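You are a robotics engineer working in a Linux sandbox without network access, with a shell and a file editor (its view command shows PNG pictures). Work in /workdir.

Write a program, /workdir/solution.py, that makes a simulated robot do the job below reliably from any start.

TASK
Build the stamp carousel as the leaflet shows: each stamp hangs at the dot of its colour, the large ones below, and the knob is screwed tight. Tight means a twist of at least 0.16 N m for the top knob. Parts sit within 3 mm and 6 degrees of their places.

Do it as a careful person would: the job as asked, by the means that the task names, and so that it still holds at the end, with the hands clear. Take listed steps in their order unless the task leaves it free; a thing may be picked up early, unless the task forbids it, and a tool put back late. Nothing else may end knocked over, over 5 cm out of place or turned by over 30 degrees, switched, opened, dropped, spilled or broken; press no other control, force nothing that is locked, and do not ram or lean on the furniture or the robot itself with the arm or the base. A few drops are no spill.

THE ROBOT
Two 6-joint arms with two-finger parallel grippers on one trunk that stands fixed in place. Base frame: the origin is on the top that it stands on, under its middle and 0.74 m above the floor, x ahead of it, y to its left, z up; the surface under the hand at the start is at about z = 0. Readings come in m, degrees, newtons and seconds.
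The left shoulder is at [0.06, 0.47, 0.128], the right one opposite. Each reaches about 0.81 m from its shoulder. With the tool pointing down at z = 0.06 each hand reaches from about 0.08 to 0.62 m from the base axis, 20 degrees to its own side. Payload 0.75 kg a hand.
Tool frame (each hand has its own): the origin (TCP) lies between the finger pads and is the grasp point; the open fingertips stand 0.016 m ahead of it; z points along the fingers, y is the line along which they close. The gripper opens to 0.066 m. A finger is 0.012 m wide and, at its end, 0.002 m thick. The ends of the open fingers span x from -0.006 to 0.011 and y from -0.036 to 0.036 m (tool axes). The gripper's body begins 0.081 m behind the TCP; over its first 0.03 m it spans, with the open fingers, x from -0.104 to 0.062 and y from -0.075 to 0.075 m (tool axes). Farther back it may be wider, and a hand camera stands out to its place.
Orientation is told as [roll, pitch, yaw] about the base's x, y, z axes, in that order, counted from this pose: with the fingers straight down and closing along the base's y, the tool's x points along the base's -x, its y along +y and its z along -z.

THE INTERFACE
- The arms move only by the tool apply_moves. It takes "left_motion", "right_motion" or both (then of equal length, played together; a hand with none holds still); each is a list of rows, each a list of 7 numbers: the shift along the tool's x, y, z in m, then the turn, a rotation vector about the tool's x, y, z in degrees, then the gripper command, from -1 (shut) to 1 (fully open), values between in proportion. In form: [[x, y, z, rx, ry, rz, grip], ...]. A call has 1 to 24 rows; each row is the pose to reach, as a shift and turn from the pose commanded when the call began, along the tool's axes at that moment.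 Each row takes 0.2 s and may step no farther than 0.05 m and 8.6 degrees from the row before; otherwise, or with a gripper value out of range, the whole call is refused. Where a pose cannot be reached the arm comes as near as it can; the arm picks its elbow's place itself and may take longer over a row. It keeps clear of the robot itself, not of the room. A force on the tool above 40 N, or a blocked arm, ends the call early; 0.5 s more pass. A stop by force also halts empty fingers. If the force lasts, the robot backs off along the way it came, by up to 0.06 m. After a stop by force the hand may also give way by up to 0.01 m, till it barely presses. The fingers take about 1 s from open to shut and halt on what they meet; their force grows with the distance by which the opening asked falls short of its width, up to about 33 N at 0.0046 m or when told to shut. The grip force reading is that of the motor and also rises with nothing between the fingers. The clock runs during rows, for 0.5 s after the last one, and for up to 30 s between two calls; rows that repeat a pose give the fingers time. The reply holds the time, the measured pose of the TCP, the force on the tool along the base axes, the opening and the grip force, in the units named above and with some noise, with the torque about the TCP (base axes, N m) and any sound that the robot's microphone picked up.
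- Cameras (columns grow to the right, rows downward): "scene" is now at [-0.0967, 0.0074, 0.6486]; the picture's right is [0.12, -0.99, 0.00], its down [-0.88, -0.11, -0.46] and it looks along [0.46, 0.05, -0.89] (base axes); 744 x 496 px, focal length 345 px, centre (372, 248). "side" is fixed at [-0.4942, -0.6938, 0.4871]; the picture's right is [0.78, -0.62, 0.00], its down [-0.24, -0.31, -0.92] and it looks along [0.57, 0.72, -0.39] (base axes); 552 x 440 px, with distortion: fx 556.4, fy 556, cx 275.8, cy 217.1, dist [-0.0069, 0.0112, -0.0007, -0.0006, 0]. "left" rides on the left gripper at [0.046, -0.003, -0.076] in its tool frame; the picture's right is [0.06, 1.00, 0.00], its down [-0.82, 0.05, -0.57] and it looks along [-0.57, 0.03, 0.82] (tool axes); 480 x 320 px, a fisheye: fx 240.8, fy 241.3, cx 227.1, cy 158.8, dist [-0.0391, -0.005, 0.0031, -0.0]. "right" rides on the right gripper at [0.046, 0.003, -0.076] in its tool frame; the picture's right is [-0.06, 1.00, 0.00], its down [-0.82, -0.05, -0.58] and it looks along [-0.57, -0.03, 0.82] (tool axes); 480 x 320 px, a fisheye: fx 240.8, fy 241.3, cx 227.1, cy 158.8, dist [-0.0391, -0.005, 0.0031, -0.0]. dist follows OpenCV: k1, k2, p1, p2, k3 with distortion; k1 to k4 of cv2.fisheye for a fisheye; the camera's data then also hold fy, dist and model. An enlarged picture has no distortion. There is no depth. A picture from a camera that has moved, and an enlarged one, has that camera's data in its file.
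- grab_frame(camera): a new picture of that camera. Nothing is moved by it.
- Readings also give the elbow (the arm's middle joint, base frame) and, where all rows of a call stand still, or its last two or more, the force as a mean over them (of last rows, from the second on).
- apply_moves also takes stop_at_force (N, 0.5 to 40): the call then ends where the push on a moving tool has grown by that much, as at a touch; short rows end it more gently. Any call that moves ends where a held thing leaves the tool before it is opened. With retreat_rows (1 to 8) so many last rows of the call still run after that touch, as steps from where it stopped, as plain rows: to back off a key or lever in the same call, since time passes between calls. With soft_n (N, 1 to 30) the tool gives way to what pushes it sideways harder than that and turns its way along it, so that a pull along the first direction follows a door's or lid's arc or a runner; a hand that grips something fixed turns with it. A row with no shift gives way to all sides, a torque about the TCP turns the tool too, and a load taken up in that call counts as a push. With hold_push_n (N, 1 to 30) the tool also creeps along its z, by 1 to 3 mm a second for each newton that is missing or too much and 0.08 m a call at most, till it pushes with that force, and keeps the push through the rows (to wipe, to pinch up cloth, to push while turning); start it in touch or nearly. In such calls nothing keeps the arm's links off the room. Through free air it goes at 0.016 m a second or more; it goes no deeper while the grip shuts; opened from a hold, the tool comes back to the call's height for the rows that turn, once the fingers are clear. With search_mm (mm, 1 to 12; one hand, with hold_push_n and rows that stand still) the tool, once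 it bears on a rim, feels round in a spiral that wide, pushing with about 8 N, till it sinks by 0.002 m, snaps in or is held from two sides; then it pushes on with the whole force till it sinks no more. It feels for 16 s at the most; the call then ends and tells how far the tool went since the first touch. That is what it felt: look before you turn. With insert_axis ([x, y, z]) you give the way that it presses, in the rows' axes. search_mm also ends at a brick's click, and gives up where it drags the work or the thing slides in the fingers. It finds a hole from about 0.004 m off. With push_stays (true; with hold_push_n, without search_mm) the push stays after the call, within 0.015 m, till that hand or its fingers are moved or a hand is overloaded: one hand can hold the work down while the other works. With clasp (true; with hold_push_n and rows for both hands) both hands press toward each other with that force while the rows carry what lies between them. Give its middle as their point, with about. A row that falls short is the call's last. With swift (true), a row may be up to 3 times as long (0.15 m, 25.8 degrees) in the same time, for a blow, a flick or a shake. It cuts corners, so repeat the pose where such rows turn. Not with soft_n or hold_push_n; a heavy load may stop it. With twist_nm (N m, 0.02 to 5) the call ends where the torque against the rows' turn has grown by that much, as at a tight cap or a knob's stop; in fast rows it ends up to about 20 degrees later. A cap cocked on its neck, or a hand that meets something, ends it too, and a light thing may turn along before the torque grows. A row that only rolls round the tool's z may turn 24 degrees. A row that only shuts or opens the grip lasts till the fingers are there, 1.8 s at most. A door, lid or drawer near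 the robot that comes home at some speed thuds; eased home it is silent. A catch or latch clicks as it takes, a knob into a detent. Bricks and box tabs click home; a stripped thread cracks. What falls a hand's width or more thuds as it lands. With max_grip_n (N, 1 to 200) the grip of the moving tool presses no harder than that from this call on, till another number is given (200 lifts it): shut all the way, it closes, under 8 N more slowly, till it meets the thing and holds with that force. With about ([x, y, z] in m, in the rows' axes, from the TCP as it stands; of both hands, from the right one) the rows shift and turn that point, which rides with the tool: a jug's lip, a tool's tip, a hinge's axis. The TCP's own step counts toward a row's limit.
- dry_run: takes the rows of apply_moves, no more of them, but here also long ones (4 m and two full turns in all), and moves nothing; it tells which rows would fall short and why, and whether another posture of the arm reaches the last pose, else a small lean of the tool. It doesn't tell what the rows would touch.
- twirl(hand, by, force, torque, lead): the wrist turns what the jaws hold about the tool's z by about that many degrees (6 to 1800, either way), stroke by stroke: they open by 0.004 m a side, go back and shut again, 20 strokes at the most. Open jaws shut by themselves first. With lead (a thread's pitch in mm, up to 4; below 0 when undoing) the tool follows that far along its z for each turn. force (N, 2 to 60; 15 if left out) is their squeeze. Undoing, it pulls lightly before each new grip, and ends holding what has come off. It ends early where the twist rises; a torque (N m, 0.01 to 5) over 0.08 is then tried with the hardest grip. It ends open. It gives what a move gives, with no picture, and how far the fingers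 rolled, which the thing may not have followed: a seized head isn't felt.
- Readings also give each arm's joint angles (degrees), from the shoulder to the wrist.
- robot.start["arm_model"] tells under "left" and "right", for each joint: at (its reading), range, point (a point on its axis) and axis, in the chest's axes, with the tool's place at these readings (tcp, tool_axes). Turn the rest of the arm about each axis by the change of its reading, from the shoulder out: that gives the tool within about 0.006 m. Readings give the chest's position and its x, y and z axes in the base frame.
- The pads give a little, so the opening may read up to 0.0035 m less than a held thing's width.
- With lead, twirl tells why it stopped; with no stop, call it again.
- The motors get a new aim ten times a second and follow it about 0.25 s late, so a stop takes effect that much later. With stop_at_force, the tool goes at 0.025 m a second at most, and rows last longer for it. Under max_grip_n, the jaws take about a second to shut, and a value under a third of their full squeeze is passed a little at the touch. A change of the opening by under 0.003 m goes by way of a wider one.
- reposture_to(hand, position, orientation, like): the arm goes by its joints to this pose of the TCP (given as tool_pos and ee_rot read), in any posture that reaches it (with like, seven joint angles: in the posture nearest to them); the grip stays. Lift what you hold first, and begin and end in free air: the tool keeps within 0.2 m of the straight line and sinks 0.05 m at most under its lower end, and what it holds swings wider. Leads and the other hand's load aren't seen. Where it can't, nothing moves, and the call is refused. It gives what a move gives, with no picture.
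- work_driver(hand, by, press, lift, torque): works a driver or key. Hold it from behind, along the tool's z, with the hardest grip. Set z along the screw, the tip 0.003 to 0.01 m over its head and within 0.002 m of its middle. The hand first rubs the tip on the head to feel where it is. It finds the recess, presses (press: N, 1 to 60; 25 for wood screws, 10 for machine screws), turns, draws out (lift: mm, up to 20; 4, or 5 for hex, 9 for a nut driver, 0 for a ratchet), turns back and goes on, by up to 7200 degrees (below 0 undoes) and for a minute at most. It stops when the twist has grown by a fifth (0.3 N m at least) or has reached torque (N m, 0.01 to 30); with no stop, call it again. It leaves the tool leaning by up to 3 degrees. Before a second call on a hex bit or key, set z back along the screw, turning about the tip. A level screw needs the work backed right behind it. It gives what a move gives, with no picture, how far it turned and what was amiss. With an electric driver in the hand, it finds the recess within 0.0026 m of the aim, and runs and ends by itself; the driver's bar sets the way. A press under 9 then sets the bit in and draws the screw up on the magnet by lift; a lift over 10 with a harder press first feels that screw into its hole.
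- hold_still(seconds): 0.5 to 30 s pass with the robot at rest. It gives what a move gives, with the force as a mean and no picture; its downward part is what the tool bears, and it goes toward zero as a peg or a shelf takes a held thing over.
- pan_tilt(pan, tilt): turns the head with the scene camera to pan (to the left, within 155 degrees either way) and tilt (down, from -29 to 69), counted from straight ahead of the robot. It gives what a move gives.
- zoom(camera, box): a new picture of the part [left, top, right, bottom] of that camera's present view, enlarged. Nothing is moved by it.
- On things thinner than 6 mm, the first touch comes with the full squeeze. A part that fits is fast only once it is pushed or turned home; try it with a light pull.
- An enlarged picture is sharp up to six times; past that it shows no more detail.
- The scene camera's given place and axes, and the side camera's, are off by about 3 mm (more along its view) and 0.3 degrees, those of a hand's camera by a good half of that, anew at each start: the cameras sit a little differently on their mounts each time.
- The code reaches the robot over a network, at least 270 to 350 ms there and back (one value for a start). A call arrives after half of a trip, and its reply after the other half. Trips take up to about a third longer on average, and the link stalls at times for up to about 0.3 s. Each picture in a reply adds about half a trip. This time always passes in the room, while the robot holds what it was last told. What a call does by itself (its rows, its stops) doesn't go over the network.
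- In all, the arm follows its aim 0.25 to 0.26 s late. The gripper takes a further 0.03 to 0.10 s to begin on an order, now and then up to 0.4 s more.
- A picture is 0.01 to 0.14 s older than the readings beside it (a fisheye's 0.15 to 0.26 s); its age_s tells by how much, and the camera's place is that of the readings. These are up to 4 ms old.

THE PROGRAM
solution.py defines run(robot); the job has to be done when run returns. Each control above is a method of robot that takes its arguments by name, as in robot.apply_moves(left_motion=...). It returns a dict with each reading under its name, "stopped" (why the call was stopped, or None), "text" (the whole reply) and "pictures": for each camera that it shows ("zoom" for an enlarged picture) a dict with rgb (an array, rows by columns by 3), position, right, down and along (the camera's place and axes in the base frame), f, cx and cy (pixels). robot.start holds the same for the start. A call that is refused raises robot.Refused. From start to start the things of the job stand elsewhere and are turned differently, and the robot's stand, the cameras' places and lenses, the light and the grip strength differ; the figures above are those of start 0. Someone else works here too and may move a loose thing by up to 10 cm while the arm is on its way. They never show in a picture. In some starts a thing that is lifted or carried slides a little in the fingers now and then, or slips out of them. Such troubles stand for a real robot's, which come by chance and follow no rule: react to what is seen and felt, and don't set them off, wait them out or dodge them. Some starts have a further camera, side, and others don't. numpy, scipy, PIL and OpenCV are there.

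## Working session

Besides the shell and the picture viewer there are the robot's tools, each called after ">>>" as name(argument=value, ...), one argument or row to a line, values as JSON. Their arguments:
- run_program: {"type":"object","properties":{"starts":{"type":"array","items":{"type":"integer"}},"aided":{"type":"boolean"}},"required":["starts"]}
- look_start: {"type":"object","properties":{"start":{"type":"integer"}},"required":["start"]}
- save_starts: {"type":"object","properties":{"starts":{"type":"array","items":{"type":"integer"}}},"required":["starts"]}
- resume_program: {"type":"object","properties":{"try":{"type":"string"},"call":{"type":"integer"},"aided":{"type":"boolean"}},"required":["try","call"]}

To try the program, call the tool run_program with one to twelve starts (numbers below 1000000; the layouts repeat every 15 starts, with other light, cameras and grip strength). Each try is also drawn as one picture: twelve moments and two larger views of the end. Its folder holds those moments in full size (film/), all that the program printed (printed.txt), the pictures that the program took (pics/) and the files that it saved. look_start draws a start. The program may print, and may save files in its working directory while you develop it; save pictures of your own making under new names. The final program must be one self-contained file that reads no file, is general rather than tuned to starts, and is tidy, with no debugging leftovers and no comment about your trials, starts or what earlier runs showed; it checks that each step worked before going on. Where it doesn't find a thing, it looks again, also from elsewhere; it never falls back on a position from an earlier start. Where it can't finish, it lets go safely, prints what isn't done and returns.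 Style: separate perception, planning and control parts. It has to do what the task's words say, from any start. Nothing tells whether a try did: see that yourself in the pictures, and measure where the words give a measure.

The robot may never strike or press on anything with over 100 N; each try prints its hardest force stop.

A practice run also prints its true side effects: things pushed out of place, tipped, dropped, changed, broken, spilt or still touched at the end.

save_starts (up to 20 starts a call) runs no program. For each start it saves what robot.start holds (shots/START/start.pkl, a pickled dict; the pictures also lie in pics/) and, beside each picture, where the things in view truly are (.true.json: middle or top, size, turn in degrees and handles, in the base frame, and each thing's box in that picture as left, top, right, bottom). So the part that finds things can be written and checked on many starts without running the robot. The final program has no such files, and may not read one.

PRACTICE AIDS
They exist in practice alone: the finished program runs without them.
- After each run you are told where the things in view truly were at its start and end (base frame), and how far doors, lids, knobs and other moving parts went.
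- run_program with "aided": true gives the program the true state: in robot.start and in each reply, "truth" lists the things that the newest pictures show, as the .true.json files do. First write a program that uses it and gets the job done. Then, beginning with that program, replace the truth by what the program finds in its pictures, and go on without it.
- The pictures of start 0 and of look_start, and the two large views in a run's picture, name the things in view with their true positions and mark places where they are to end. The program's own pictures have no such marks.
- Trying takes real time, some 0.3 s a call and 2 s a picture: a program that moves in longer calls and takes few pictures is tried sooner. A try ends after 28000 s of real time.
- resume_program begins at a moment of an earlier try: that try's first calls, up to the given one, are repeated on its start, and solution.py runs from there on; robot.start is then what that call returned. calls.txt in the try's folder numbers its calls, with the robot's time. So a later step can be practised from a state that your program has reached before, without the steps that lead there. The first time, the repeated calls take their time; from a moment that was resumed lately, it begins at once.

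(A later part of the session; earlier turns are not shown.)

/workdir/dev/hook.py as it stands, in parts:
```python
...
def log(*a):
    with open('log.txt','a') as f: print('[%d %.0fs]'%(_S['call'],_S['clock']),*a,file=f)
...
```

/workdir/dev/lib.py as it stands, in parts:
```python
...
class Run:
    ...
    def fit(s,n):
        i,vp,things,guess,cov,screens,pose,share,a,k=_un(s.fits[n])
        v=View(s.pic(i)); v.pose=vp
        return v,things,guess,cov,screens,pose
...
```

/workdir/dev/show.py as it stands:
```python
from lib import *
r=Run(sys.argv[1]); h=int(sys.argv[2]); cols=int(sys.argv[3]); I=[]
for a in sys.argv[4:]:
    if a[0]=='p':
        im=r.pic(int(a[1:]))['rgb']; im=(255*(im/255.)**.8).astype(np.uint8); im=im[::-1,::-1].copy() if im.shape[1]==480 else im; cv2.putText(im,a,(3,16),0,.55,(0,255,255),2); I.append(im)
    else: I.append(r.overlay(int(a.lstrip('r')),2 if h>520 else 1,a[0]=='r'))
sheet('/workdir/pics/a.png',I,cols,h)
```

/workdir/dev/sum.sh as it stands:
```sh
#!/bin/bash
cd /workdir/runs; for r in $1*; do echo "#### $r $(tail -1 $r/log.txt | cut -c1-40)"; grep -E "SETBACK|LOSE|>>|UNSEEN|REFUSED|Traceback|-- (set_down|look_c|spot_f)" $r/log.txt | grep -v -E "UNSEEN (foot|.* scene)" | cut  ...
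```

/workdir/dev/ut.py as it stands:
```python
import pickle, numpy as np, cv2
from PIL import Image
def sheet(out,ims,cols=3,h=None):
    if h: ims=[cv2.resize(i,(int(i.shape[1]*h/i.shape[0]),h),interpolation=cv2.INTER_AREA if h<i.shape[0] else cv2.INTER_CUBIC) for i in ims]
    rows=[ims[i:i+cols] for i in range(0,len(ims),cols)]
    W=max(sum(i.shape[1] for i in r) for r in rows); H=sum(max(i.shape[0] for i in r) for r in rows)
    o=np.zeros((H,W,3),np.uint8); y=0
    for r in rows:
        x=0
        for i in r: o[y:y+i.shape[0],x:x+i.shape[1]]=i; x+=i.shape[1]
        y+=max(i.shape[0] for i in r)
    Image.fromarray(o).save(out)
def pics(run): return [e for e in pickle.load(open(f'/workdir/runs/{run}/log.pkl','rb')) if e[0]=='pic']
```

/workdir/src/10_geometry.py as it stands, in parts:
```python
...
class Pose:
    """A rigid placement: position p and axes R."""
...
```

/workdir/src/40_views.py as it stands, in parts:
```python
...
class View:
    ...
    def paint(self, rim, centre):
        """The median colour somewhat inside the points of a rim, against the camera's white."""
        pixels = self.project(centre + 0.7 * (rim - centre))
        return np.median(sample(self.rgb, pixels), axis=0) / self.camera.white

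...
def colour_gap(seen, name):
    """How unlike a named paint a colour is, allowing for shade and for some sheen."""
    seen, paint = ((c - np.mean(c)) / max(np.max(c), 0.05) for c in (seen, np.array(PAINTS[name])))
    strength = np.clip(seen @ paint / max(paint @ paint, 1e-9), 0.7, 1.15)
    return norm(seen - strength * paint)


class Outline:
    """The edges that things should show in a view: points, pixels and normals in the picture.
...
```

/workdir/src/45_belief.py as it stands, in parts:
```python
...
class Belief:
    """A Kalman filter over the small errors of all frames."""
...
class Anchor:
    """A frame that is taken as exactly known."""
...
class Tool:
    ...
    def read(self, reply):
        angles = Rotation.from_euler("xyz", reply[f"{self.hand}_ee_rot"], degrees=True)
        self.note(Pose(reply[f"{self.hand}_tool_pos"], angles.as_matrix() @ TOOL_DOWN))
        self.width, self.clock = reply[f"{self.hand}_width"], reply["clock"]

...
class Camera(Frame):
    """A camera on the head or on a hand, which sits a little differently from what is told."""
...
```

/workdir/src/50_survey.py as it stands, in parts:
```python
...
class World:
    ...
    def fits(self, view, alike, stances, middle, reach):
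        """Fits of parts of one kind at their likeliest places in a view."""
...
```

>>> run_program(
  starts=[1,2,3,4,5,6,7,8,9,10],
  aided=true,
)

```text
start 1: the program ran to its end; ended at 957 s after 618 calls; force stops 0; side effects: none; picture: runs/028_start1/film.png
truly, at the start (base frame, m): carousel foot middle [0.138, -0.006, 0.09], turned -77.0 degrees; short sleeve middle [0.201, 0.15, 0.032], turned -83.0 degrees; large wheel middle [0.131, 0.268, 0.018], turned -58.0 degrees; large stamp middle [0.137, -0.222, 0.035], turned -91.0 degrees; large stamp middle [0.006, -0.279, 0.035], turned -91.0 degrees; large stamp middle [0.071, -0.338, 0.035], turned -91.0 degrees; large stamp middle [0.202, -0.164, 0.035], turned -91.0 degrees; large stamp middle [0.072, -0.163, 0.035], turned -91.0 degrees; large stamp middle [0.201, -0.281, 0.035], turned -91.0 degrees; large stamp middle [0.007, -0.221, 0.035], turned -91.0 degrees; large stamp middle [0.136, -0.281, 0.035], turned -91.0 degrees; long sleeve middle [0.14, 0.141, 0.037], turned -83.0 degrees; small wheel middle [0.025, 0.161, 0.018], turned -58.0 degrees; small stamp middle [0.006, -0.338, 0.035], turned -91.0 degrees; small stamp middle [0.072, -0.221, 0.035], turned -91.0 degrees; small stamp middle [0.007, -0.162, 0.035], turned -91.0 degrees
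truly, at the end (base frame, m): carousel foot middle [0.138, -0.006, 0.09], turned -77.0 degrees; short sleeve middle [0.138, -0.006, 0.046], turned -38.0 degrees; large wheel middle [0.139, -0.006, 0.08], turned 100.0 degrees; large stamp middle [0.205, 0.006, 0.069], turned -22.0 degrees; large stamp middle [0.178, 0.05, 0.069], turned 65.0 degrees; large stamp middle [0.128, 0.061, 0.069], turned 129.0 degrees; large stamp middle [0.084, 0.033, 0.069], turned -168.0 degrees; large stamp middle [0.073, -0.017, 0.069], turned -146.0 degrees; large stamp middle [0.1, -0.061, 0.069], turned 95.0 degrees; large stamp middle [0.15, -0.072, 0.069], turned -120.0 degrees; large stamp middle [0.193, -0.044, 0.069], turned 9.0 degrees; long sleeve middle [0.138, -0.006, 0.119], turned -91.0 degrees; small wheel middle [0.138, -0.006, 0.158], turned 103.0 degrees; small stamp middle [0.177, 0.004, 0.147], turned 24.0 degrees; small stamp middle [0.141, 0.034, 0.147], turned 127.0 degrees; small stamp middle [0.104, 0.009, 0.147], turned -177.0 degrees
Setback: the short sleeve slipped out of the left hand
Setback: the blue large stamp slipped out of the right hand
The carousel is built, its knob tight.

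start 2: the program ran to its end; ended at 843 s after 545 calls; force stops 0; side effects: none; picture: runs/028_start2/film.png
truly, at the start (base frame, m): carousel foot middle [0.16, -0.04, 0.09], turned -93.0 degrees; short sleeve middle [0.188, 0.142, 0.032], turned -94.0 degrees; large wheel middle [0.141, 0.272, 0.018], turned -69.0 degrees; large stamp middle [0.143, -0.217, 0.035], turned -88.0 degrees; large stamp middle [0.015, -0.279, 0.035], turned -88.0 degrees; large stamp middle [0.081, -0.335, 0.035], turned -88.0 degrees; large stamp middle [0.206, -0.156, 0.035], turned -88.0 degrees; large stamp middle [0.076, -0.16, 0.035], turned -88.0 degrees; large stamp middle [0.21, -0.273, 0.035], turned -88.0 degrees; large stamp middle [0.013, -0.22, 0.035], turned -88.0 degrees; large stamp middle [0.145, -0.275, 0.035], turned -88.0 degrees; long sleeve middle [0.126, 0.145, 0.037], turned -94.0 degrees; small wheel middle [0.017, 0.187, 0.018], turned -69.0 degrees; small stamp middle [0.016, -0.337, 0.035], turned -88.0 degrees; small stamp middle [0.078, -0.219, 0.035], turned -88.0 degrees; small stamp middle [0.011, -0.162, 0.035], turned -88.0 degrees
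truly, at the end (base frame, m): carousel foot middle [0.159, -0.039, 0.09], turned -93.0 degrees; short sleeve middle [0.16, -0.039, 0.046], turned -93.0 degrees; large wheel middle [0.16, -0.039, 0.08], turned -123.0 degrees; large stamp middle [0.102, -0.002, 0.069], turned 140.0 degrees; large stamp middle [0.093, -0.053, 0.069], turned 152.0 degrees; large stamp middle [0.124, -0.096, 0.069], turned 0.0 degrees; large stamp middle [0.174, -0.105, 0.069], turned -79.0 degrees; large stamp middle [0.216, -0.075, 0.069], turned -58.0 degrees; large stamp middle [0.225, -0.025, 0.069], turned 25.0 degrees; large stamp middle [0.195, 0.017, 0.069], turned 16.0 degrees; large stamp middle [0.146, 0.027, 0.069], turned 96.0 degrees; long sleeve middle [0.159, -0.039, 0.119], turned -106.0 degrees; small wheel middle [0.159, -0.039, 0.158], turned 27.0 degrees; small stamp middle [0.177, -0.073, 0.147], turned -109.0 degrees; small stamp middle [0.197, -0.033, 0.147], turned 52.0 degrees; small stamp middle [0.164, 0.0, 0.147], turned 110.0 degrees
Setback: the small wheel slipped out of the left hand
The carousel is built, its knob tight.

start 3: the program ran to its end; ended at 916 s after 559 calls; force stops 0; side effects: none; picture: runs/028_start3/film.png
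truly, at the start (base frame, m): carousel foot middle [0.131, 0.017, 0.09], turned -82.0 degrees; short sleeve middle [0.211, 0.17, 0.032], turned -81.0 degrees; large wheel middle [0.137, 0.286, 0.018], turned -56.0 degrees; large stamp middle [0.137, -0.195, 0.035], turned -84.0 degrees; large stamp middle [0.014, -0.266, 0.035], turned -84.0 degrees; large stamp middle [0.084, -0.317, 0.035], turned -84.0 degrees; large stamp middle [0.196, -0.13, 0.035], turned -84.0 degrees; large stamp middle [0.067, -0.143, 0.035], turned -84.0 degrees; large stamp middle [0.208, -0.246, 0.035], turned -84.0 degrees; large stamp middle [0.008, -0.207, 0.035], turned -84.0 degrees; large stamp middle [0.143, -0.253, 0.035], turned -84.0 degrees; long sleeve middle [0.15, 0.159, 0.037], turned -81.0 degrees; small wheel middle [0.035, 0.176, 0.018], turned -56.0 degrees; small stamp middle [0.019, -0.324, 0.035], turned -84.0 degrees; small stamp middle [0.073, -0.201, 0.035], turned -84.0 degrees; small stamp middle [0.002, -0.149, 0.035], turned -84.0 degrees
truly, at the end (base frame, m): carousel foot middle [0.131, 0.018, 0.09], turned -83.0 degrees; short sleeve middle [0.131, 0.018, 0.046], turned -101.0 degrees; large wheel middle [0.131, 0.018, 0.08], turned -122.0 degrees; large stamp middle [0.073, 0.054, 0.069], turned 144.0 degrees; large stamp middle [0.066, 0.003, 0.069], turned 156.0 degrees; large stamp middle [0.096, -0.04, 0.069], turned -82.0 degrees; large stamp middle [0.147, -0.048, 0.069], turned -74.0 degrees; large stamp middle [0.188, -0.018, 0.069], turned -49.0 degrees; large stamp middle [0.198, 0.034, 0.069], turned 27.0 degrees; large stamp middle [0.167, 0.076, 0.069], turned 28.0 degrees; large stamp middle [0.115, 0.084, 0.069], turned 106.0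 degrees; long sleeve middle [0.131, 0.018, 0.119], turned -95.0 degrees; small wheel middle [0.13, 0.018, 0.158], turned 27.0 degrees; small stamp middle [0.148, -0.015, 0.147], turned -113.0 degrees; small stamp middle [0.17, 0.025, 0.147], turned 56.0 degrees; small stamp middle [0.136, 0.058, 0.147], turned 115.0 degrees
Setback: the red large stamp slipped out of the right hand
Setback: the red small stamp slipped out of the right hand
The carousel is built, its knob tight.

start 4: the program ran to its end; ended at 1133 s after 697 calls; force stops 0; side effects: none; picture: runs/028_start4/film.png
truly, at the start (base frame, m): carousel foot middle [0.149, 0.024, 0.09], turned -95.0 degrees; short sleeve middle [0.211, 0.172, 0.032], turned -88.0 degrees; large wheel middle [0.151, 0.296, 0.018], turned -63.0 degrees; large stamp middle [0.13, -0.216, 0.035], turned -93.0 degrees; large stamp middle [-0.003, -0.268, 0.035], turned -93.0 degrees; large stamp middle [0.059, -0.33, 0.035], turned -93.0 degrees; large stamp middle [0.198, -0.161, 0.035], turned -93.0 degrees; large stamp middle [0.068, -0.155, 0.035], turned -93.0 degrees; large stamp middle [0.192, -0.278, 0.035], turned -93.0 degrees; large stamp middle [0.0, -0.21, 0.035], turned -93.0 degrees; large stamp middle [0.127, -0.275, 0.035], turned -93.0 degrees; long sleeve middle [0.149, 0.168, 0.037], turned -88.0 degrees; small wheel middle [0.036, 0.198, 0.018], turned -63.0 degrees; small stamp middle [-0.006, -0.326, 0.035], turned -93.0 degrees; small stamp middle [0.065, -0.213, 0.035], turned -93.0 degrees; small stamp middle [0.003, -0.151, 0.035], turned -93.0 degrees
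truly, at the end (base frame, m): carousel foot middle [0.148, 0.025, 0.09], turned -95.0 degrees; short sleeve middle [0.149, 0.025, 0.046], turned -107.0 degrees; large wheel middle [0.148, 0.025, 0.08], turned -32.0 degrees; large stamp middle [0.113, -0.033, 0.069], turned -86.0 degrees; large stamp middle [0.164, -0.041, 0.069], turned 27.0 degrees; large stamp middle [0.206, -0.01, 0.069], turned -131.0 degrees; large stamp middle [0.214, 0.041, 0.069], turned 59.0 degrees; large stamp middle [0.184, 0.083, 0.069], turned 80.0 degrees; large stamp middle [0.132, 0.09, 0.069], turned 166.0 degrees; large stamp middle [0.091, 0.059, 0.069], turned 163.0 degrees; large stamp middle [0.083, 0.009, 0.069], turned -122.0 degrees; long sleeve middle [0.148, 0.025, 0.119], turned -104.0 degrees; small wheel middle [0.148, 0.025, 0.158], turned 30.0 degrees; small stamp middle [0.168, -0.009, 0.147], turned -126.0 degrees; small stamp middle [0.187, 0.032, 0.147], turned -133.0 degrees; small stamp middle [0.153, 0.064, 0.147], turned 102.0 degrees
Setback: the orange large stamp slipped out of the right hand
Setback: the blue large stamp slipped out of the right hand
Setback: the purple large stamp slipped out of the right hand
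Setback: the pink large stamp is not where it was
Setback: the knob slipped out of the left hand
The carousel is built, its knob tight.

start 5: the program ran to its end; ended at 1537 s after 664 calls; force stops 0; side effects: none; picture: runs/028_start5/film.png
truly, at the start (base frame, m): carousel foot middle [0.138, 0.009, 0.09], turned -109.0 degrees; short sleeve middle [0.202, 0.169, 0.032], turned -88.0 degrees; large wheel middle [0.141, 0.292, 0.018], turned -63.0 degrees; large stamp middle [0.154, -0.211, 0.035], turned -91.0 degrees; large stamp middle [0.023, -0.269, 0.035], turned -91.0 degrees; large stamp middle [0.088, -0.328, 0.035], turned -91.0 degrees; large stamp middle [0.22, -0.154, 0.035], turned -91.0 degrees; large stamp middle [0.09, -0.152, 0.035], turned -91.0 degrees; large stamp middle [0.218, -0.271, 0.035], turned -91.0 degrees; large stamp middle [0.024, -0.21, 0.035], turned -91.0 degrees; large stamp middle [0.153, -0.27, 0.035], turned -91.0 degrees; long sleeve middle [0.14, 0.164, 0.037], turned -88.0 degrees; small wheel middle [0.027, 0.193, 0.018], turned -63.0 degrees; small stamp middle [0.023, -0.327, 0.035], turned -91.0 degrees; small stamp middle [0.089, -0.211, 0.035], turned -91.0 degrees; small stamp middle [0.025, -0.152, 0.035], turned -91.0 degrees
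truly, at the end (base frame, m): carousel foot middle [0.138, 0.009, 0.09], turned -109.0 degrees; short sleeve middle [0.139, 0.01, 0.046], turned -97.0 degrees; large wheel middle [0.139, 0.01, 0.08], turned -124.0 degrees; large stamp middle [0.083, 0.048, 0.069], turned 140.0 degrees; large stamp middle [0.072, -0.003, 0.069], turned 156.0 degrees; large stamp middle [0.101, -0.047, 0.069], turned 20.0 degrees; large stamp middle [0.151, -0.058, 0.069], turned -70.0 degrees; large stamp middle [0.195, -0.028, 0.069], turned -51.0 degrees; large stamp middle [0.205, 0.022, 0.069], turned 26.0 degrees; large stamp middle [0.176, 0.066, 0.069], turned 21.0 degrees; large stamp middle [0.126, 0.076, 0.069], turned 102.0 degrees; long sleeve middle [0.138, 0.01, 0.119], turned -100.0 degrees; small wheel middle [0.139, 0.009, 0.158], turned -123.0 degrees; small stamp middle [0.105, 0.032, 0.147], turned 129.0 degrees; small stamp middle [0.199, -0.05, 0.009], turned 98.0 degrees; small stamp middle [0.153, -0.026, 0.147], turned -111.0 degrees
Setback: the orange large stamp slipped out of the right hand
Setback: the green large stamp slipped out of the right hand
Setback: the long sleeve slipped out of the left hand
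Setback: the red small stamp slipped out of the right hand
Setback: the red small stamp is nowhere to be seen
Setback: the red small stamp is nowhere to be seen
Setback: the red small stamp is nowhere to be seen
Not done: hanging the red small stamp; checking the small wheel; putting on the knob; tightening the knob.

start 6: the program ran to its end; ended at 918 s after 492 calls; force stops 0; side effects: none; picture: runs/028_start6/film.png
truly, at the start (base frame, m): carousel foot middle [0.145, -0.037, 0.09], turned -83.0 degrees; short sleeve middle [0.199, 0.141, 0.032], turned -92.0 degrees; large wheel middle [0.147, 0.269, 0.018], turned -67.0 degrees; large stamp middle [0.154, -0.229, 0.035], turned -92.0 degrees; large stamp middle [0.022, -0.283, 0.035], turned -92.0 degrees; large stamp middle [0.085, -0.344, 0.035], turned -92.0 degrees; large stamp middle [0.221, -0.173, 0.035], turned -92.0 degrees; large stamp middle [0.091, -0.168, 0.035], turned -92.0 degrees; large stamp middle [0.217, -0.29, 0.035], turned -92.0 degrees; large stamp middle [0.024, -0.224, 0.035], turned -92.0 degrees; large stamp middle [0.152, -0.287, 0.035], turned -92.0 degrees; long sleeve middle [0.137, 0.141, 0.037], turned -92.0 degrees; small wheel middle [0.026, 0.178, 0.018], turned -67.0 degrees; small stamp middle [0.02, -0.341, 0.035], turned -92.0 degrees; small stamp middle [0.089, -0.227, 0.035], turned -92.0 degrees; small stamp middle [0.026, -0.166, 0.035], turned -92.0 degrees
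truly, at the end (base frame, m): carousel foot middle [0.145, -0.037, 0.09], turned -83.0 degrees; short sleeve middle [0.145, -0.037, 0.046], turned -169.0 degrees; large wheel middle [0.159, 0.239, 0.025], turned -67.0 degrees; large stamp middle [0.154, -0.229, 0.035], turned -92.0 degrees; large stamp middle [0.022, -0.283, 0.035], turned -92.0 degrees; large stamp middle [0.085, -0.344, 0.035], turned -92.0 degrees; large stamp middle [0.221, -0.173, 0.035], turned -92.0 degrees; large stamp middle [0.091, -0.168, 0.035], turned -92.0 degrees; large stamp middle [0.217, -0.29, 0.035], turned -92.0 degrees; large stamp middle [0.024, -0.224, 0.035], turned -92.0 degrees; large stamp middle [0.152, -0.287, 0.035], turned -92.0 degrees; long sleeve middle [0.136, 0.142, 0.037], turned -92.0 degrees; small wheel middle [0.026, 0.179, 0.018], turned -67.0 degrees; small stamp middle [0.02, -0.341, 0.035], turned -92.0 degrees; small stamp middle [0.089, -0.227, 0.035], turned -92.0 degrees; small stamp middle [0.026, -0.166, 0.035], turned -92.0 degrees
Setback: the short sleeve slipped out of the left hand
Setback: the large wheel slipped out of the left hand
Setback: the large wheel is nowhere to be seen
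Setback: the large wheel is nowhere to be seen
Setback: the large wheel is nowhere to be seen
Setback: the large wheel is nowhere to be seen
Setback: the large wheel is nowhere to be seen
Setback: the large wheel is nowhere to be seen
Not done: putting on the large wheel; hanging the red large stamp, orange large stamp, yellow large stamp, green large stamp, teal large stamp, blue large stamp, purple large stamp, pink large stamp; checking the large wheel; putting on the long sleeve; putting on the small wheel; hanging the white small stamp, red small stamp, yellow small stamp, green small stamp, blue small stamp; checking the small wheel; putting on the knob; tightening the knob.

start 7: the program ran to its end; ended at 781 s after 528 calls; force stops 0; side effects: none; picture: runs/028_start7/film.png
truly, at the start (base frame, m): carousel foot middle [0.162, -0.022, 0.09], turned -85.0 degrees; short sleeve middle [0.196, 0.152, 0.032], turned -89.0 degrees; large wheel middle [0.137, 0.277, 0.018], turned -64.0 degrees; large stamp middle [0.147, -0.206, 0.035], turned -89.0 degrees; large stamp middle [0.018, -0.266, 0.035], turned -89.0 degrees; large stamp middle [0.084, -0.324, 0.035], turned -89.0 degrees; large stamp middle [0.211, -0.146, 0.035], turned -89.0 degrees; large stamp middle [0.081, -0.148, 0.035], turned -89.0 degrees; large stamp middle [0.213, -0.263, 0.035], turned -89.0 degrees; large stamp middle [0.017, -0.208, 0.035], turned -89.0 degrees; large stamp middle [0.148, -0.264, 0.035], turned -89.0 degrees; long sleeve middle [0.134, 0.149, 0.037], turned -89.0 degrees; small wheel middle [0.022, 0.18, 0.018], turned -64.0 degrees; small stamp middle [0.019, -0.325, 0.035], turned -89.0 degrees; small stamp middle [0.082, -0.207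, 0.035], turned -89.0 degrees; small stamp middle [0.016, -0.149, 0.035], turned -89.0 degrees
truly, at the end (base frame, m): carousel foot middle [0.159, -0.02, 0.09], turned -89.0 degrees; short sleeve middle [0.159, -0.02, 0.046], turned -93.0 degrees; large wheel middle [0.159, -0.02, 0.08], turned -126.0 degrees; large stamp middle [0.105, 0.019, 0.069], turned 134.0 degrees; large stamp middle [0.092, -0.031, 0.069], turned 152.0 degrees; large stamp middle [0.121, -0.074, 0.069], turned -93.0 degrees; large stamp middle [0.17, -0.087, 0.069], turned -82.0 degrees; large stamp middle [0.215, -0.059, 0.069], turned -58.0 degrees; large stamp middle [0.225, -0.008, 0.069], turned 19.0 degrees; large stamp middle [0.199, 0.035, 0.069], turned 17.0 degrees; large stamp middle [0.148, 0.047, 0.069], turned 96.0 degrees; long sleeve middle [0.159, -0.02, 0.119], turned -96.0 degrees; small wheel middle [0.16, -0.02, 0.158], turned -121.0 degrees; small stamp middle [0.125, 0.001, 0.147], turned 95.0 degrees; small stamp middle [0.131, -0.045, 0.147], turned -97.0 degrees; small stamp middle [0.174, -0.056, 0.147], turned -116.0 degrees
The carousel is built, its knob tight.

start 8: the program ran to its end; ended at 1434 s after 756 calls; force stops 0; side effects: none; picture: runs/028_start8/film.png
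truly, at the start (base frame, m): carousel foot middle [0.173, 0.015, 0.09], turned -81.0 degrees; short sleeve middle [0.213, 0.153, 0.032], turned -85.0 degrees; large wheel middle [0.146, 0.274, 0.018], turned -60.0 degrees; large stamp middle [0.128, -0.205, 0.035], turned -84.0 degrees; large stamp middle [0.004, -0.275, 0.035], turned -84.0 degrees; large stamp middle [0.074, -0.327, 0.035], turned -84.0 degrees; large stamp middle [0.187, -0.14, 0.035], turned -84.0 degrees; large stamp middle [0.058, -0.153, 0.035], turned -84.0 degrees; large stamp middle [0.198, -0.257, 0.035], turned -84.0 degrees; large stamp middle [-0.002, -0.217, 0.035], turned -84.0 degrees; large stamp middle [0.133, -0.263, 0.035], turned -84.0 degrees; long sleeve middle [0.152, 0.146, 0.037], turned -85.0 degrees; small wheel middle [0.037, 0.17, 0.018], turned -60.0 degrees; small stamp middle [0.01, -0.334, 0.035], turned -84.0 degrees; small stamp middle [0.063, -0.211, 0.035], turned -84.0 degrees; small stamp middle [-0.007, -0.159, 0.035], turned -84.0 degrees
truly, at the end (base frame, m): carousel foot middle [0.18, 0.027, 0.09], turned -94.0 degrees; short sleeve middle [0.18, 0.026, 0.046], turned -105.0 degrees; large wheel middle [0.18, 0.027, 0.08], turned -151.0 degrees; large stamp middle [0.146, 0.086, 0.068], turned 109.0 degrees; large stamp middle [0.115, 0.044, 0.068], turned 124.0 degrees; large stamp middle [0.121, -0.006, 0.069], turned 35.0 degrees; large stamp middle [0.162, -0.037, 0.069], turned -104.0 degrees; large stamp middle [0.212, -0.031, 0.069], turned -32.0 degrees; large stamp middle [0.244, 0.009, 0.069], turned -5.0 degrees; large stamp middle [0.239, 0.06, 0.068], turned -21.0 degrees; large stamp middle [0.198, 0.092, 0.068], turned 80.0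 degrees; long sleeve middle [0.18, 0.026, 0.119], turned -99.0 degrees; small wheel middle [0.178, 0.086, 0.089], turned 83.0 degrees; small stamp middle [0.01, -0.334, 0.035], turned -84.0 degrees; small stamp middle [0.063, -0.211, 0.035], turned -84.0 degrees; small stamp middle [-0.007, -0.159, 0.035], turned -84.0 degrees
Setback: the large wheel slipped out of the left hand
Setback: the teal large stamp slipped out of the right hand
Setback: the large wheel does not stand as expected
Setback: the small wheel slipped out of the left hand
Setback: the small wheel is nowhere to be seen
Setback: the small wheel is nowhere to be seen
Setback: the small wheel is nowhere to be seen
Setback: the small wheel is nowhere to be seen
Setback: the small wheel is nowhere to be seen
Not done: putting on the small wheel; hanging the white small stamp, red small stamp, yellow small stamp, green small stamp, blue small stamp; checking the small wheel; putting on the knob; tightening the knob; the red large stamp does not show in its place; the pink large stamp does not show in its place.

start 9: the program ran to its end; ended at 793 s after 536 calls; force stops 0; side effects: none; picture: runs/028_start9/film.png
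truly, at the start (base frame, m): carousel foot middle [0.16, -0.045, 0.09], turned -102.0 degrees; short sleeve middle [0.218, 0.176, 0.032], turned -80.0 degrees; large wheel middle [0.14, 0.291, 0.018], turned -55.0 degrees; large stamp middle [0.142, -0.231, 0.035], turned -90.0 degrees; large stamp middle [0.012, -0.289, 0.035], turned -90.0 degrees; large stamp middle [0.077, -0.347, 0.035], turned -90.0 degrees; large stamp middle [0.207, -0.172, 0.035], turned -90.0 degrees; large stamp middle [0.077, -0.172, 0.035], turned -90.0 degrees; large stamp middle [0.207, -0.289, 0.035], turned -90.0 degrees; large stamp middle [0.012, -0.23, 0.035], turned -90.0 degrees; large stamp middle [0.142, -0.289, 0.035], turned -90.0 degrees; long sleeve middle [0.157, 0.163, 0.037], turned -80.0 degrees; small wheel middle [0.041, 0.177, 0.018], turned -55.0 degrees; small stamp middle [0.012, -0.348, 0.035], turned -90.0 degrees; small stamp middle [0.077, -0.231, 0.035], turned -90.0 degrees; small stamp middle [0.012, -0.172, 0.035], turned -90.0 degrees
truly, at the end (base frame, m): carousel foot middle [0.159, -0.045, 0.09], turned -103.0 degrees; short sleeve middle [0.16, -0.044, 0.046], turned -79.0 degrees; large wheel middle [0.16, -0.045, 0.08], turned -123.0 degrees; large stamp middle [0.103, -0.008, 0.069], turned 137.0 degrees; large stamp middle [0.093, -0.058, 0.069], turned 152.0 degrees; large stamp middle [0.124, -0.1, 0.069], turned -3.0 degrees; large stamp middle [0.175, -0.111, 0.069], turned -77.0 degrees; large stamp middle [0.216, -0.08, 0.069], turned -56.0 degrees; large stamp middle [0.227, -0.03, 0.069], turned 25.0 degrees; large stamp middle [0.196, 0.012, 0.069], turned 19.0 degrees; large stamp middle [0.146, 0.021, 0.069], turned 99.0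 degrees; long sleeve middle [0.159, -0.045, 0.119], turned -91.0 degrees; small wheel middle [0.159, -0.045, 0.158], turned 99.0 degrees; small stamp middle [0.199, -0.038, 0.147], turned -4.0 degrees; small stamp middle [0.165, -0.005, 0.147], turned 121.0 degrees; small stamp middle [0.125, -0.027, 0.147], turned 180.0 degrees
Setback: the short sleeve is not where it was
The carousel is built, its knob tight.

start 10: the program ran to its end; ended at 838 s after 537 calls; force stops 0; side effects: none; picture: runs/028_start10/film.png
truly, at the start (base frame, m): carousel foot middle [0.155, -0.007, 0.09], turned -70.0 degrees; short sleeve middle [0.201, 0.135, 0.032], turned -88.0 degrees; large wheel middle [0.142, 0.26, 0.018], turned -63.0 degrees; large stamp middle [0.153, -0.22, 0.035], turned -88.0 degrees; large stamp middle [0.025, -0.284, 0.035], turned -88.0 degrees; large stamp middle [0.092, -0.34, 0.035], turned -88.0 degrees; large stamp middle [0.215, -0.159, 0.035], turned -88.0 degrees; large stamp middle [0.086, -0.165, 0.035], turned -88.0 degrees; large stamp middle [0.22, -0.276, 0.035], turned -88.0 degrees; large stamp middle [0.023, -0.225, 0.035], turned -88.0 degrees; large stamp middle [0.155, -0.279, 0.035], turned -88.0 degrees; long sleeve middle [0.139, 0.132, 0.037], turned -88.0 degrees; small wheel middle [0.026, 0.163, 0.018], turned -63.0 degrees; small stamp middle [0.027, -0.342, 0.035], turned -88.0 degrees; small stamp middle [0.088, -0.223, 0.035], turned -88.0 degrees; small stamp middle [0.021, -0.167, 0.035], turned -88.0 degrees
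truly, at the end (base frame, m): carousel foot middle [0.155, -0.007, 0.09], turned -70.0 degrees; short sleeve middle [0.155, -0.007, 0.046], turned -94.0 degrees; large wheel middle [0.155, -0.007, 0.08], turned -124.0 degrees; large stamp middle [0.099, 0.031, 0.069], turned 142.0 degrees; large stamp middle [0.088, -0.019, 0.069], turned 156.0 degrees; large stamp middle [0.119, -0.062, 0.069], turned 25.0 degrees; large stamp middle [0.169, -0.073, 0.069], turned -74.0 degrees; large stamp middle [0.211, -0.043, 0.069], turned -51.0 degrees; large stamp middle [0.221, 0.007, 0.069], turned 28.0 degrees; large stamp middle [0.192, 0.05, 0.069], turned 21.0 degrees; large stamp middle [0.142, 0.06, 0.069], turned 105.0 degrees; long sleeve middle [0.155, -0.007, 0.119], turned -105.0 degrees; small wheel middle [0.154, -0.007, 0.158], turned 101.0 degrees; small stamp middle [0.193, 0.001, 0.147], turned 11.0 degrees; small stamp middle [0.159, 0.032, 0.147], turned 130.0 degrees; small stamp middle [0.121, 0.01, 0.147], turned -174.0 degrees
Setback: the short sleeve slipped out of the left hand
Setback: the purple large stamp slipped out of the right hand
The carousel is built, its knob tight.
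```

```bash
cd /workdir && grep -c INJECT runs/028*/log.txt | tr '\n' ' '; echo; grep -E "short sleeve|SHORT" runs/028_start9/log.txt | head -8 | cut -c1-170; dev/sum.sh 028_start8 150 14; grep -E "found .*wheel|INJECT" runs/028_start6/log.txt | cut -c1-150; grep -n "== recover" runs/028_start6/log.txt runs/028_start5/log.txt runs/028_start8/log.txt| cut -c1-80 | tr '\n' ' '
```

```text
runs/028_start1/log.txt:2 runs/028_start10/log.txt:2 runs/028_start2/log.txt:1 runs/028_start3/log.txt:2 runs/028_start4/log.txt:4 runs/028_start5/log.txt:4 runs/028_start6/log.txt:2 runs/028_start7/log.txt:0 runs/028_start8/log.txt:3 runs/028_start9/log.txt:0 
[3 1s]   found short sleeve fit 2 0.75 [161.8 162.5   8. ] tilt 0.0 yaw -0.0 no truth
[13 31s]       fit 46 left SHORT_SLEEVE 5 share 0.83 n 810 [-7.   8.4 -0.7] [ 1.1  1.2 -2.8] chi 2 0.3s
[19 39s] == thread short sleeve
[23 44s]   -- take right short sleeve 
[26 52s]       fit 68 right SHORT_SLEEVE 1 share 0.00 n 0 [0. 0. 0.] [0. 0. 0.] chi 0 0.0s
[26 52s]       fit 69 right SHORT_SLEEVE 1 share 0.00 n 0 [0. 0. 0.] [0. 0. 0.] chi 0 0.0s
[26 52s]     UNSEEN short sleeve right
[26 52s]   LOSE short sleeve [161.4 163.2   8. ] tilt 0.1 yaw -0.0 no truth
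#### 028_start8 [756 1430s] cpu 468.211491588
[85 135s]   >> INJECT large wheel [147.  276.1  51.1] tilt 0.3 yaw 30.5
[87 140s]   LOSE large wheel [176.3  15.1 203.9] tilt 0.1 yaw 20.6 no truth
[88 141s] SETBACK the large wheel slipped out of the left hand
[252 378s]   >> INJECT teal large stamp [  63.2 -153.5   29.1] tilt 0.2 yaw -0.1
[254 383s]   LOSE teal large stamp [112.  -68.5  53.7] tilt 2.5 yaw -16.3 no truth
[255 384s] SETBACK the teal large stamp slipped out of the right hand
[278 426s]     UNSEEN large wheel right
[278 426s] SETBACK the large wheel does not stand as expected
[315 489s]   -- look_closer teal large stamp
[324 508s]   -- set_down right
[331 524s]   -- look_closer teal large stamp
[342 539s]   -- set_down right
[421 658s]   >> INJECT small wheel [174.   61.8 220.8] tilt 0.2 yaw 86.2
[423 660s]   LOSE small wheel [183.4  30.1 203.2] tilt 0.5 yaw 86.3 no truth
[5 1s]   found small wheel fit 49 0.93 [ 28.8 175.9   8. ] tilt 0.0 yaw 59.2 err [ 2.9 -2.   0. ] true tilt 0
[5 1s]   found large wheel fit 46 0.87 [150.4 266.4   8.1] tilt 0.0 yaw 23.3 err [ 3.4 -2.6  0.1] true tilt 0
[34 58s]   >> INJECT short sleeve [195.6 139.7  67. ] tilt 0.2 yaw -0.2
[102 155s]   >> INJECT large wheel [153.1 241.5  86. ] tilt 0.4 yaw 23.7
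runs/028_start6/log.txt:59:[37 64s] == recover runs/028_start6/log.txt:149:[105 162s] == recover runs/028_start6/log.txt:199:[182 313s] == recover runs/028_start6/log.txt:249:[243 430s] == recover runs/028_start6/log.txt:299:[304 553s] == recover runs/028_start6/log.txt:349:[365 674s] == recover runs/028_start6/log.txt:399:[426 793s] == recover runs/028_start5/log.txt:155:[98 158s] == recover runs/028_start5/log.txt:365:[233 368s] == recover runs/028_start5/log.txt:469:[300 477s] == recover runs/028_start5/log.txt:605:[381 593s] == recover runs/028_start5/log.txt:789:[535 1038s] == recover runs/028_start5/log.txt:842:[597 1277s] == recover runs/028_start8/log.txt:126:[88 141s] == recover runs/028_start8/log.txt:366:[255 384s] == recover runs/028_start8/log.txt:403:[279 430s] == recover runs/028_start8/log.txt:632:[424 661s] == recover runs/028_start8/log.txt:690:[503 846s] == recover runs/028_start8/log.txt:748:[565 987s] == recover runs/028_start8/log.txt:806:[627 1128s] == recover runs/028_start8/log.txt:864:[689 1272s] == recover 
```

```bash
cd /workdir && grep -E "found|offsets" runs/028_start9/log.txt | grep -v stamp | head -12 | cut -c1-150; dev/lg 028_start9 19 45 150 | grep -v " fit " | head -24; cd dev; python3 - <<'E'
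from lib import *
R=Run('028_start9')
for n in range(1,45):
    f=R.fits[n]; print(n,f[0],f[2][0][0].get('n'),np.round(f[6]['p']*1e3),'%.2f'%f[7]) if 'SLEEVE' in str(f[2][0][0].get('n')) else 0
E
python3 show.py 028_start9 500 2 2 68
```

```text
[3 1s]   found long sleeve fit 6 0.90 [158.1 160.6   8. ] tilt 0.0 yaw -0.0 err [ 1.1 -2.4 -0. ] true tilt 0
[3 1s]   found foot fit 1 0.85 [161.7 -48.4  -0. ] tilt 0.0 yaw -0.0 err [ 1.7 -3.5  0.5] true tilt 0
[3 1s]   found short sleeve fit 2 0.75 [161.8 162.5   8. ] tilt 0.0 yaw -0.0 no truth
[5 1s]   found small wheel fit 42 0.93 [ 42.4 174.4   8. ] tilt 0.0 yaw -0.7 err [ 1.5 -2.6  0. ] true tilt 0
[5 1s]   found knob fit 35 0.91 [  2.9 303.    8. ] tilt 0.0 yaw 0.0 
[5 1s]   found large wheel fit 39 0.88 [142.1 288.2   8.1] tilt 0.0 yaw 35.2 err [ 2.2 -2.8  0.1] true tilt 0
[13 31s]     offsets left [ 0.13  0.08 -0.24  0.63 -1.1  -2.9 ]
[19 39s]     offsets right [-0.02 -0.01  0.11 -0.75  0.48 -2.92]
[32 61s]   found short sleeve fit 88 1.00 [221.9 175.8   3.3] tilt 0.5 yaw -0.0 err [ 4.  -0.  -4.7] true tilt 0
[535 789s]     offsets scene [0.]
[19 39s]     offsets right [-0.02 -0.01  0.11 -0.75  0.48 -2.92]
[19 39s] == thread short sleeve
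[19 39s]     route [[101.0, -240.0, 136.0], [287.0, -364.0, 180.0]] worst [0.0, 0.0, 0.0] 0.4s
[21 44s]     travel right [ 287. -364.  180.] miss [-1.  -1.9 -0.1] q [ 25. -20. 120.   1.  80.   2.] F [1.2, 0.2, -4.5] w 66.1
[22 44s]     seen foot scene [162.  -48.2   0. ] tilt 0.0 yaw 0.0 err [ 2.  -3.1  0.5] true tilt 0
[23 44s]     stock shsl:50 0.00/0 losl:51 0.85/145 kn:52 0.89/94 lawh:53 0.88/733 rela:54 0.84/147 orla:55 0.90/153 yela:56 0.84/160 grla:57 0.84/157 
[23 44s]   -- take right short sleeve 
[23 44s]     route [[286.0, -366.0, 180.0], [151.0, 112.0, 136.0]] worst [0.0, 0.1, 0.0] 0.9s
[25 52s]     travel right [159. 161.  86.] miss [ 0.2 -0.2  0.2] q [ 89.  51.  42. -26.  68.  62.] F [-0.8, -15.7, -0.9] w 35.0
[26 52s]     UNSEEN short sleeve right
[26 52s]   LOSE short sleeve [161.4 163.2   8. ] tilt 0.1 yaw -0.0 no truth
[26 52s] SETBACK the short sleeve is not where it was
[26 52s] == recover
[26 52s]     route [[159.0, 161.0, 137.0], [287.0, -364.0, 230.0]] worst [1.8, 0.0, 0.0] 0.6s
[29 61s]     travel right [ 287. -364.  180.] miss [ 0.9 -1.7  1.3] q [ 25. -20. 119.   1.  80.   3.] F [0.2, 1.0, 2.8] w 35.0
[30 61s]     seen foot scene [161.9 -48.1   0. ] tilt 0.0 yaw 0.0 err [ 1.9 -3.1  0.5] true tilt 0
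[31 61s]     stock losl:71 0.85/144 kn:72 0.89/94 lawh:73 0.89/736 rela:74 0.83/146 orla:75 0.90/153 yela:76 0.84/161 grla:77 0.84/157 tela:78 0.91/14
[32 61s] == thread short sleeve
[33 61s]     seen foot scene [161.9 -48.1   0. ] tilt 0.0 yaw 0.0 err [ 1.9 -3.1  0.5] true tilt 0
[34 61s]     stock shsl:93 0.98/151 losl:94 0.82/140 kn:95 0.90/95 lawh:96 0.88/731 rela:97 0.86/151 orla:98 0.89/150 yela:99 0.91/174 grla:100 0.85/1
[34 61s]   -- take left short sleeve 
[34 61s]     route [[287.0, 364.0, 178.0], [221.0, 180.0, 81.0]] worst [0.0, 0.0, 0.0] 0.3s
[36 69s]     travel left [221. 180.  81.] miss [1.7 0.3 1.8] q [-53. -13. 140. -30.  26.  49.] F [0.6, 0.5, 4.1] w 35.0
[37 69s]     seen short sleeve left [219.5 176.3   7.7] tilt 0.3 yaw -0.0 err [ 1.6  0.4 -0.3] true tilt 0
2 3 SHORT_SLEEVE [159. 161.  11.] 0.88
3 3 SHORT_SLEEVE [221. 153.   8.] 0.38
4 3 SHORT_SLEEVE [149.   3.   8.] 0.42
5 3 SHORT_SLEEVE [171. 145.   8.] 0.39
6 3 LONG_SLEEVE [157. 160.   9.] 0.91
7 3 LONG_SLEEVE [145.   3.   9.] 0.52
8 3 LONG_SLEEVE [171. 145.   8.] 0.40
9 3 LONG_SLEEVE [225. 155.   8.] 0.38
```

View /workdir/pics/a.png

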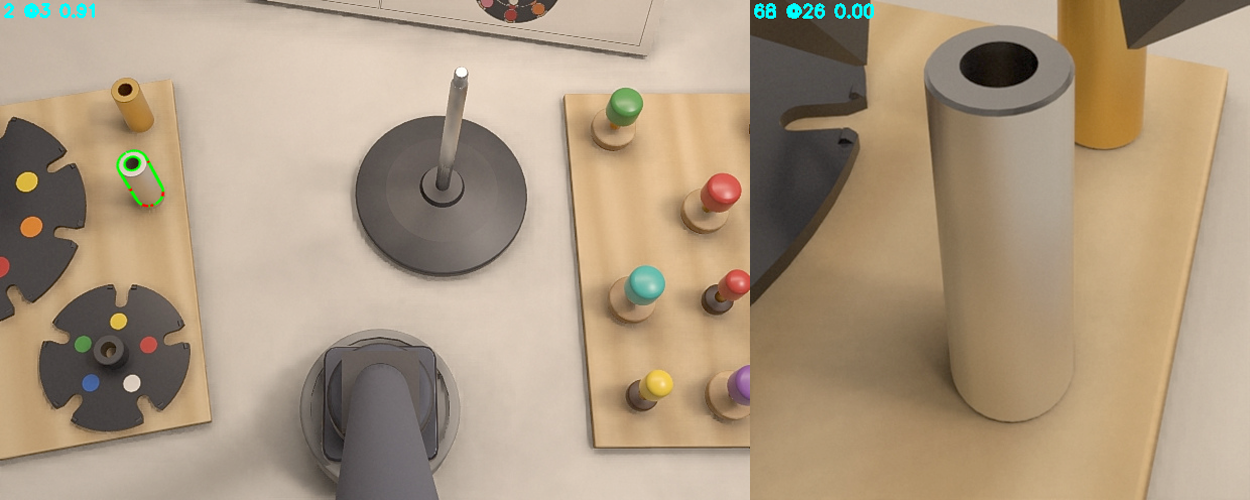

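```bash
cd /workdir/dev && cat > t22.py <<'E'
from lib import *
import re,os
D={}
for d in sorted(glob.glob('/workdir/runs/0[12]*')):
    if not os.path.exists(d+'/log.txt') or d.split('/')[-1][:3] not in('019','021','028'): continue
    L=open(d+'/log.txt').read(); R=Run(d.split('/')[-1])
    for name,n in re.findall(r'found (short sleeve|long sleeve|knob) fit (\d+)',L):
        v,things,guess,cov,screens,pose=R.fit(int(n)); cam=R.kw[R.fits[int(n)][0]]['camera']
        v.camera=Camera(type('R',(),{'start':R.start}),cam,Anchor(Belief(),Pose()),np.eye(6))
        o=Outline(v,[(things[0][0],pose)],screens); seen=v.paint(o.points[o.names=='body'],pose(things[0][0].pieces['body'].middle))
        D.setdefault(name,[]).append('%.2f/%.2f%s'%(colour_gap(seen,'brass'),colour_gap(seen,'silver'),'' if int(n)<60 else '*'))
for k,v in D.items(): print(k,*v)
E
python3 t22.py
```

```text
long sleeve 0.16/0.02 0.17/0.02 0.17/0.02 0.17/0.01 0.13/0.01* 0.13/0.01* 0.17/0.01 0.21/0.05 0.16/0.02 0.16/0.02 0.16/0.01 0.15/0.01 0.12/0.01* 0.19/0.00* 0.19/0.00* 0.22/0.02* 0.21/0.04* 0.21/0.01* 0.20/0.03* 0.22/0.02* 0.20/0.03* 0.18/0.00* 0.22/0.02* 0.22/0.02* 0.18/0.02 0.17/0.01 0.16/0.02 0.19/0.01 0.20/0.01 0.15/0.01 0.14/0.01 0.16/0.00 0.19/0.02 0.18/0.03 0.18/0.01 0.17/0.01 0.18/0.02 0.18/0.01 0.18/0.00 0.15/0.01 0.20/0.02* 0.19/0.02 0.15/0.02 0.17/0.02 0.13/0.00
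short sleeve 0.01/0.26 0.02/0.15* 0.00/0.26 0.01/0.25 0.02/0.17* 0.00/0.26* 0.01/0.29 0.01/0.26 0.00/0.27* 0.01/0.25 0.02/0.09* 0.01/0.27 0.00/0.27 0.00/0.27* 0.00/0.26 0.02/0.20* 0.01/0.27 0.01/0.26 0.01/0.26 0.01/0.26 0.00/0.23 0.00/0.26 0.00/0.26 0.00/0.27 0.01/0.27 0.00/0.26 0.00/0.27 0.00/0.26 0.03/0.21* 0.00/0.26 0.01/0.26* 0.01/0.26 0.01/0.26 0.00/0.27 0.01/0.26 0.00/0.26 0.03/0.22* 0.01/0.25 0.00/0.26 0.16/0.00 0.00/0.28*
knob 0.04/0.24 0.04/0.21 0.05/0.22 0.04/0.26 0.03/0.24 0.05/0.23 0.02/0.24 0.03/0.23 0.04/0.22 0.02/0.24 0.03/0.22 0.03/0.25 0.04/0.24 0.04/0.23 0.03/0.22 0.03/0.22 0.03/0.23 0.03/0.23 0.03/0.23 0.06/0.23 0.04/0.21 0.04/0.22 0.03/0.24 0.03/0.22 0.04/0.24 0.02/0.23* 0.03/0.22 0.01/0.22 0.03/0.24 0.03/0.22 0.03/0.24
```

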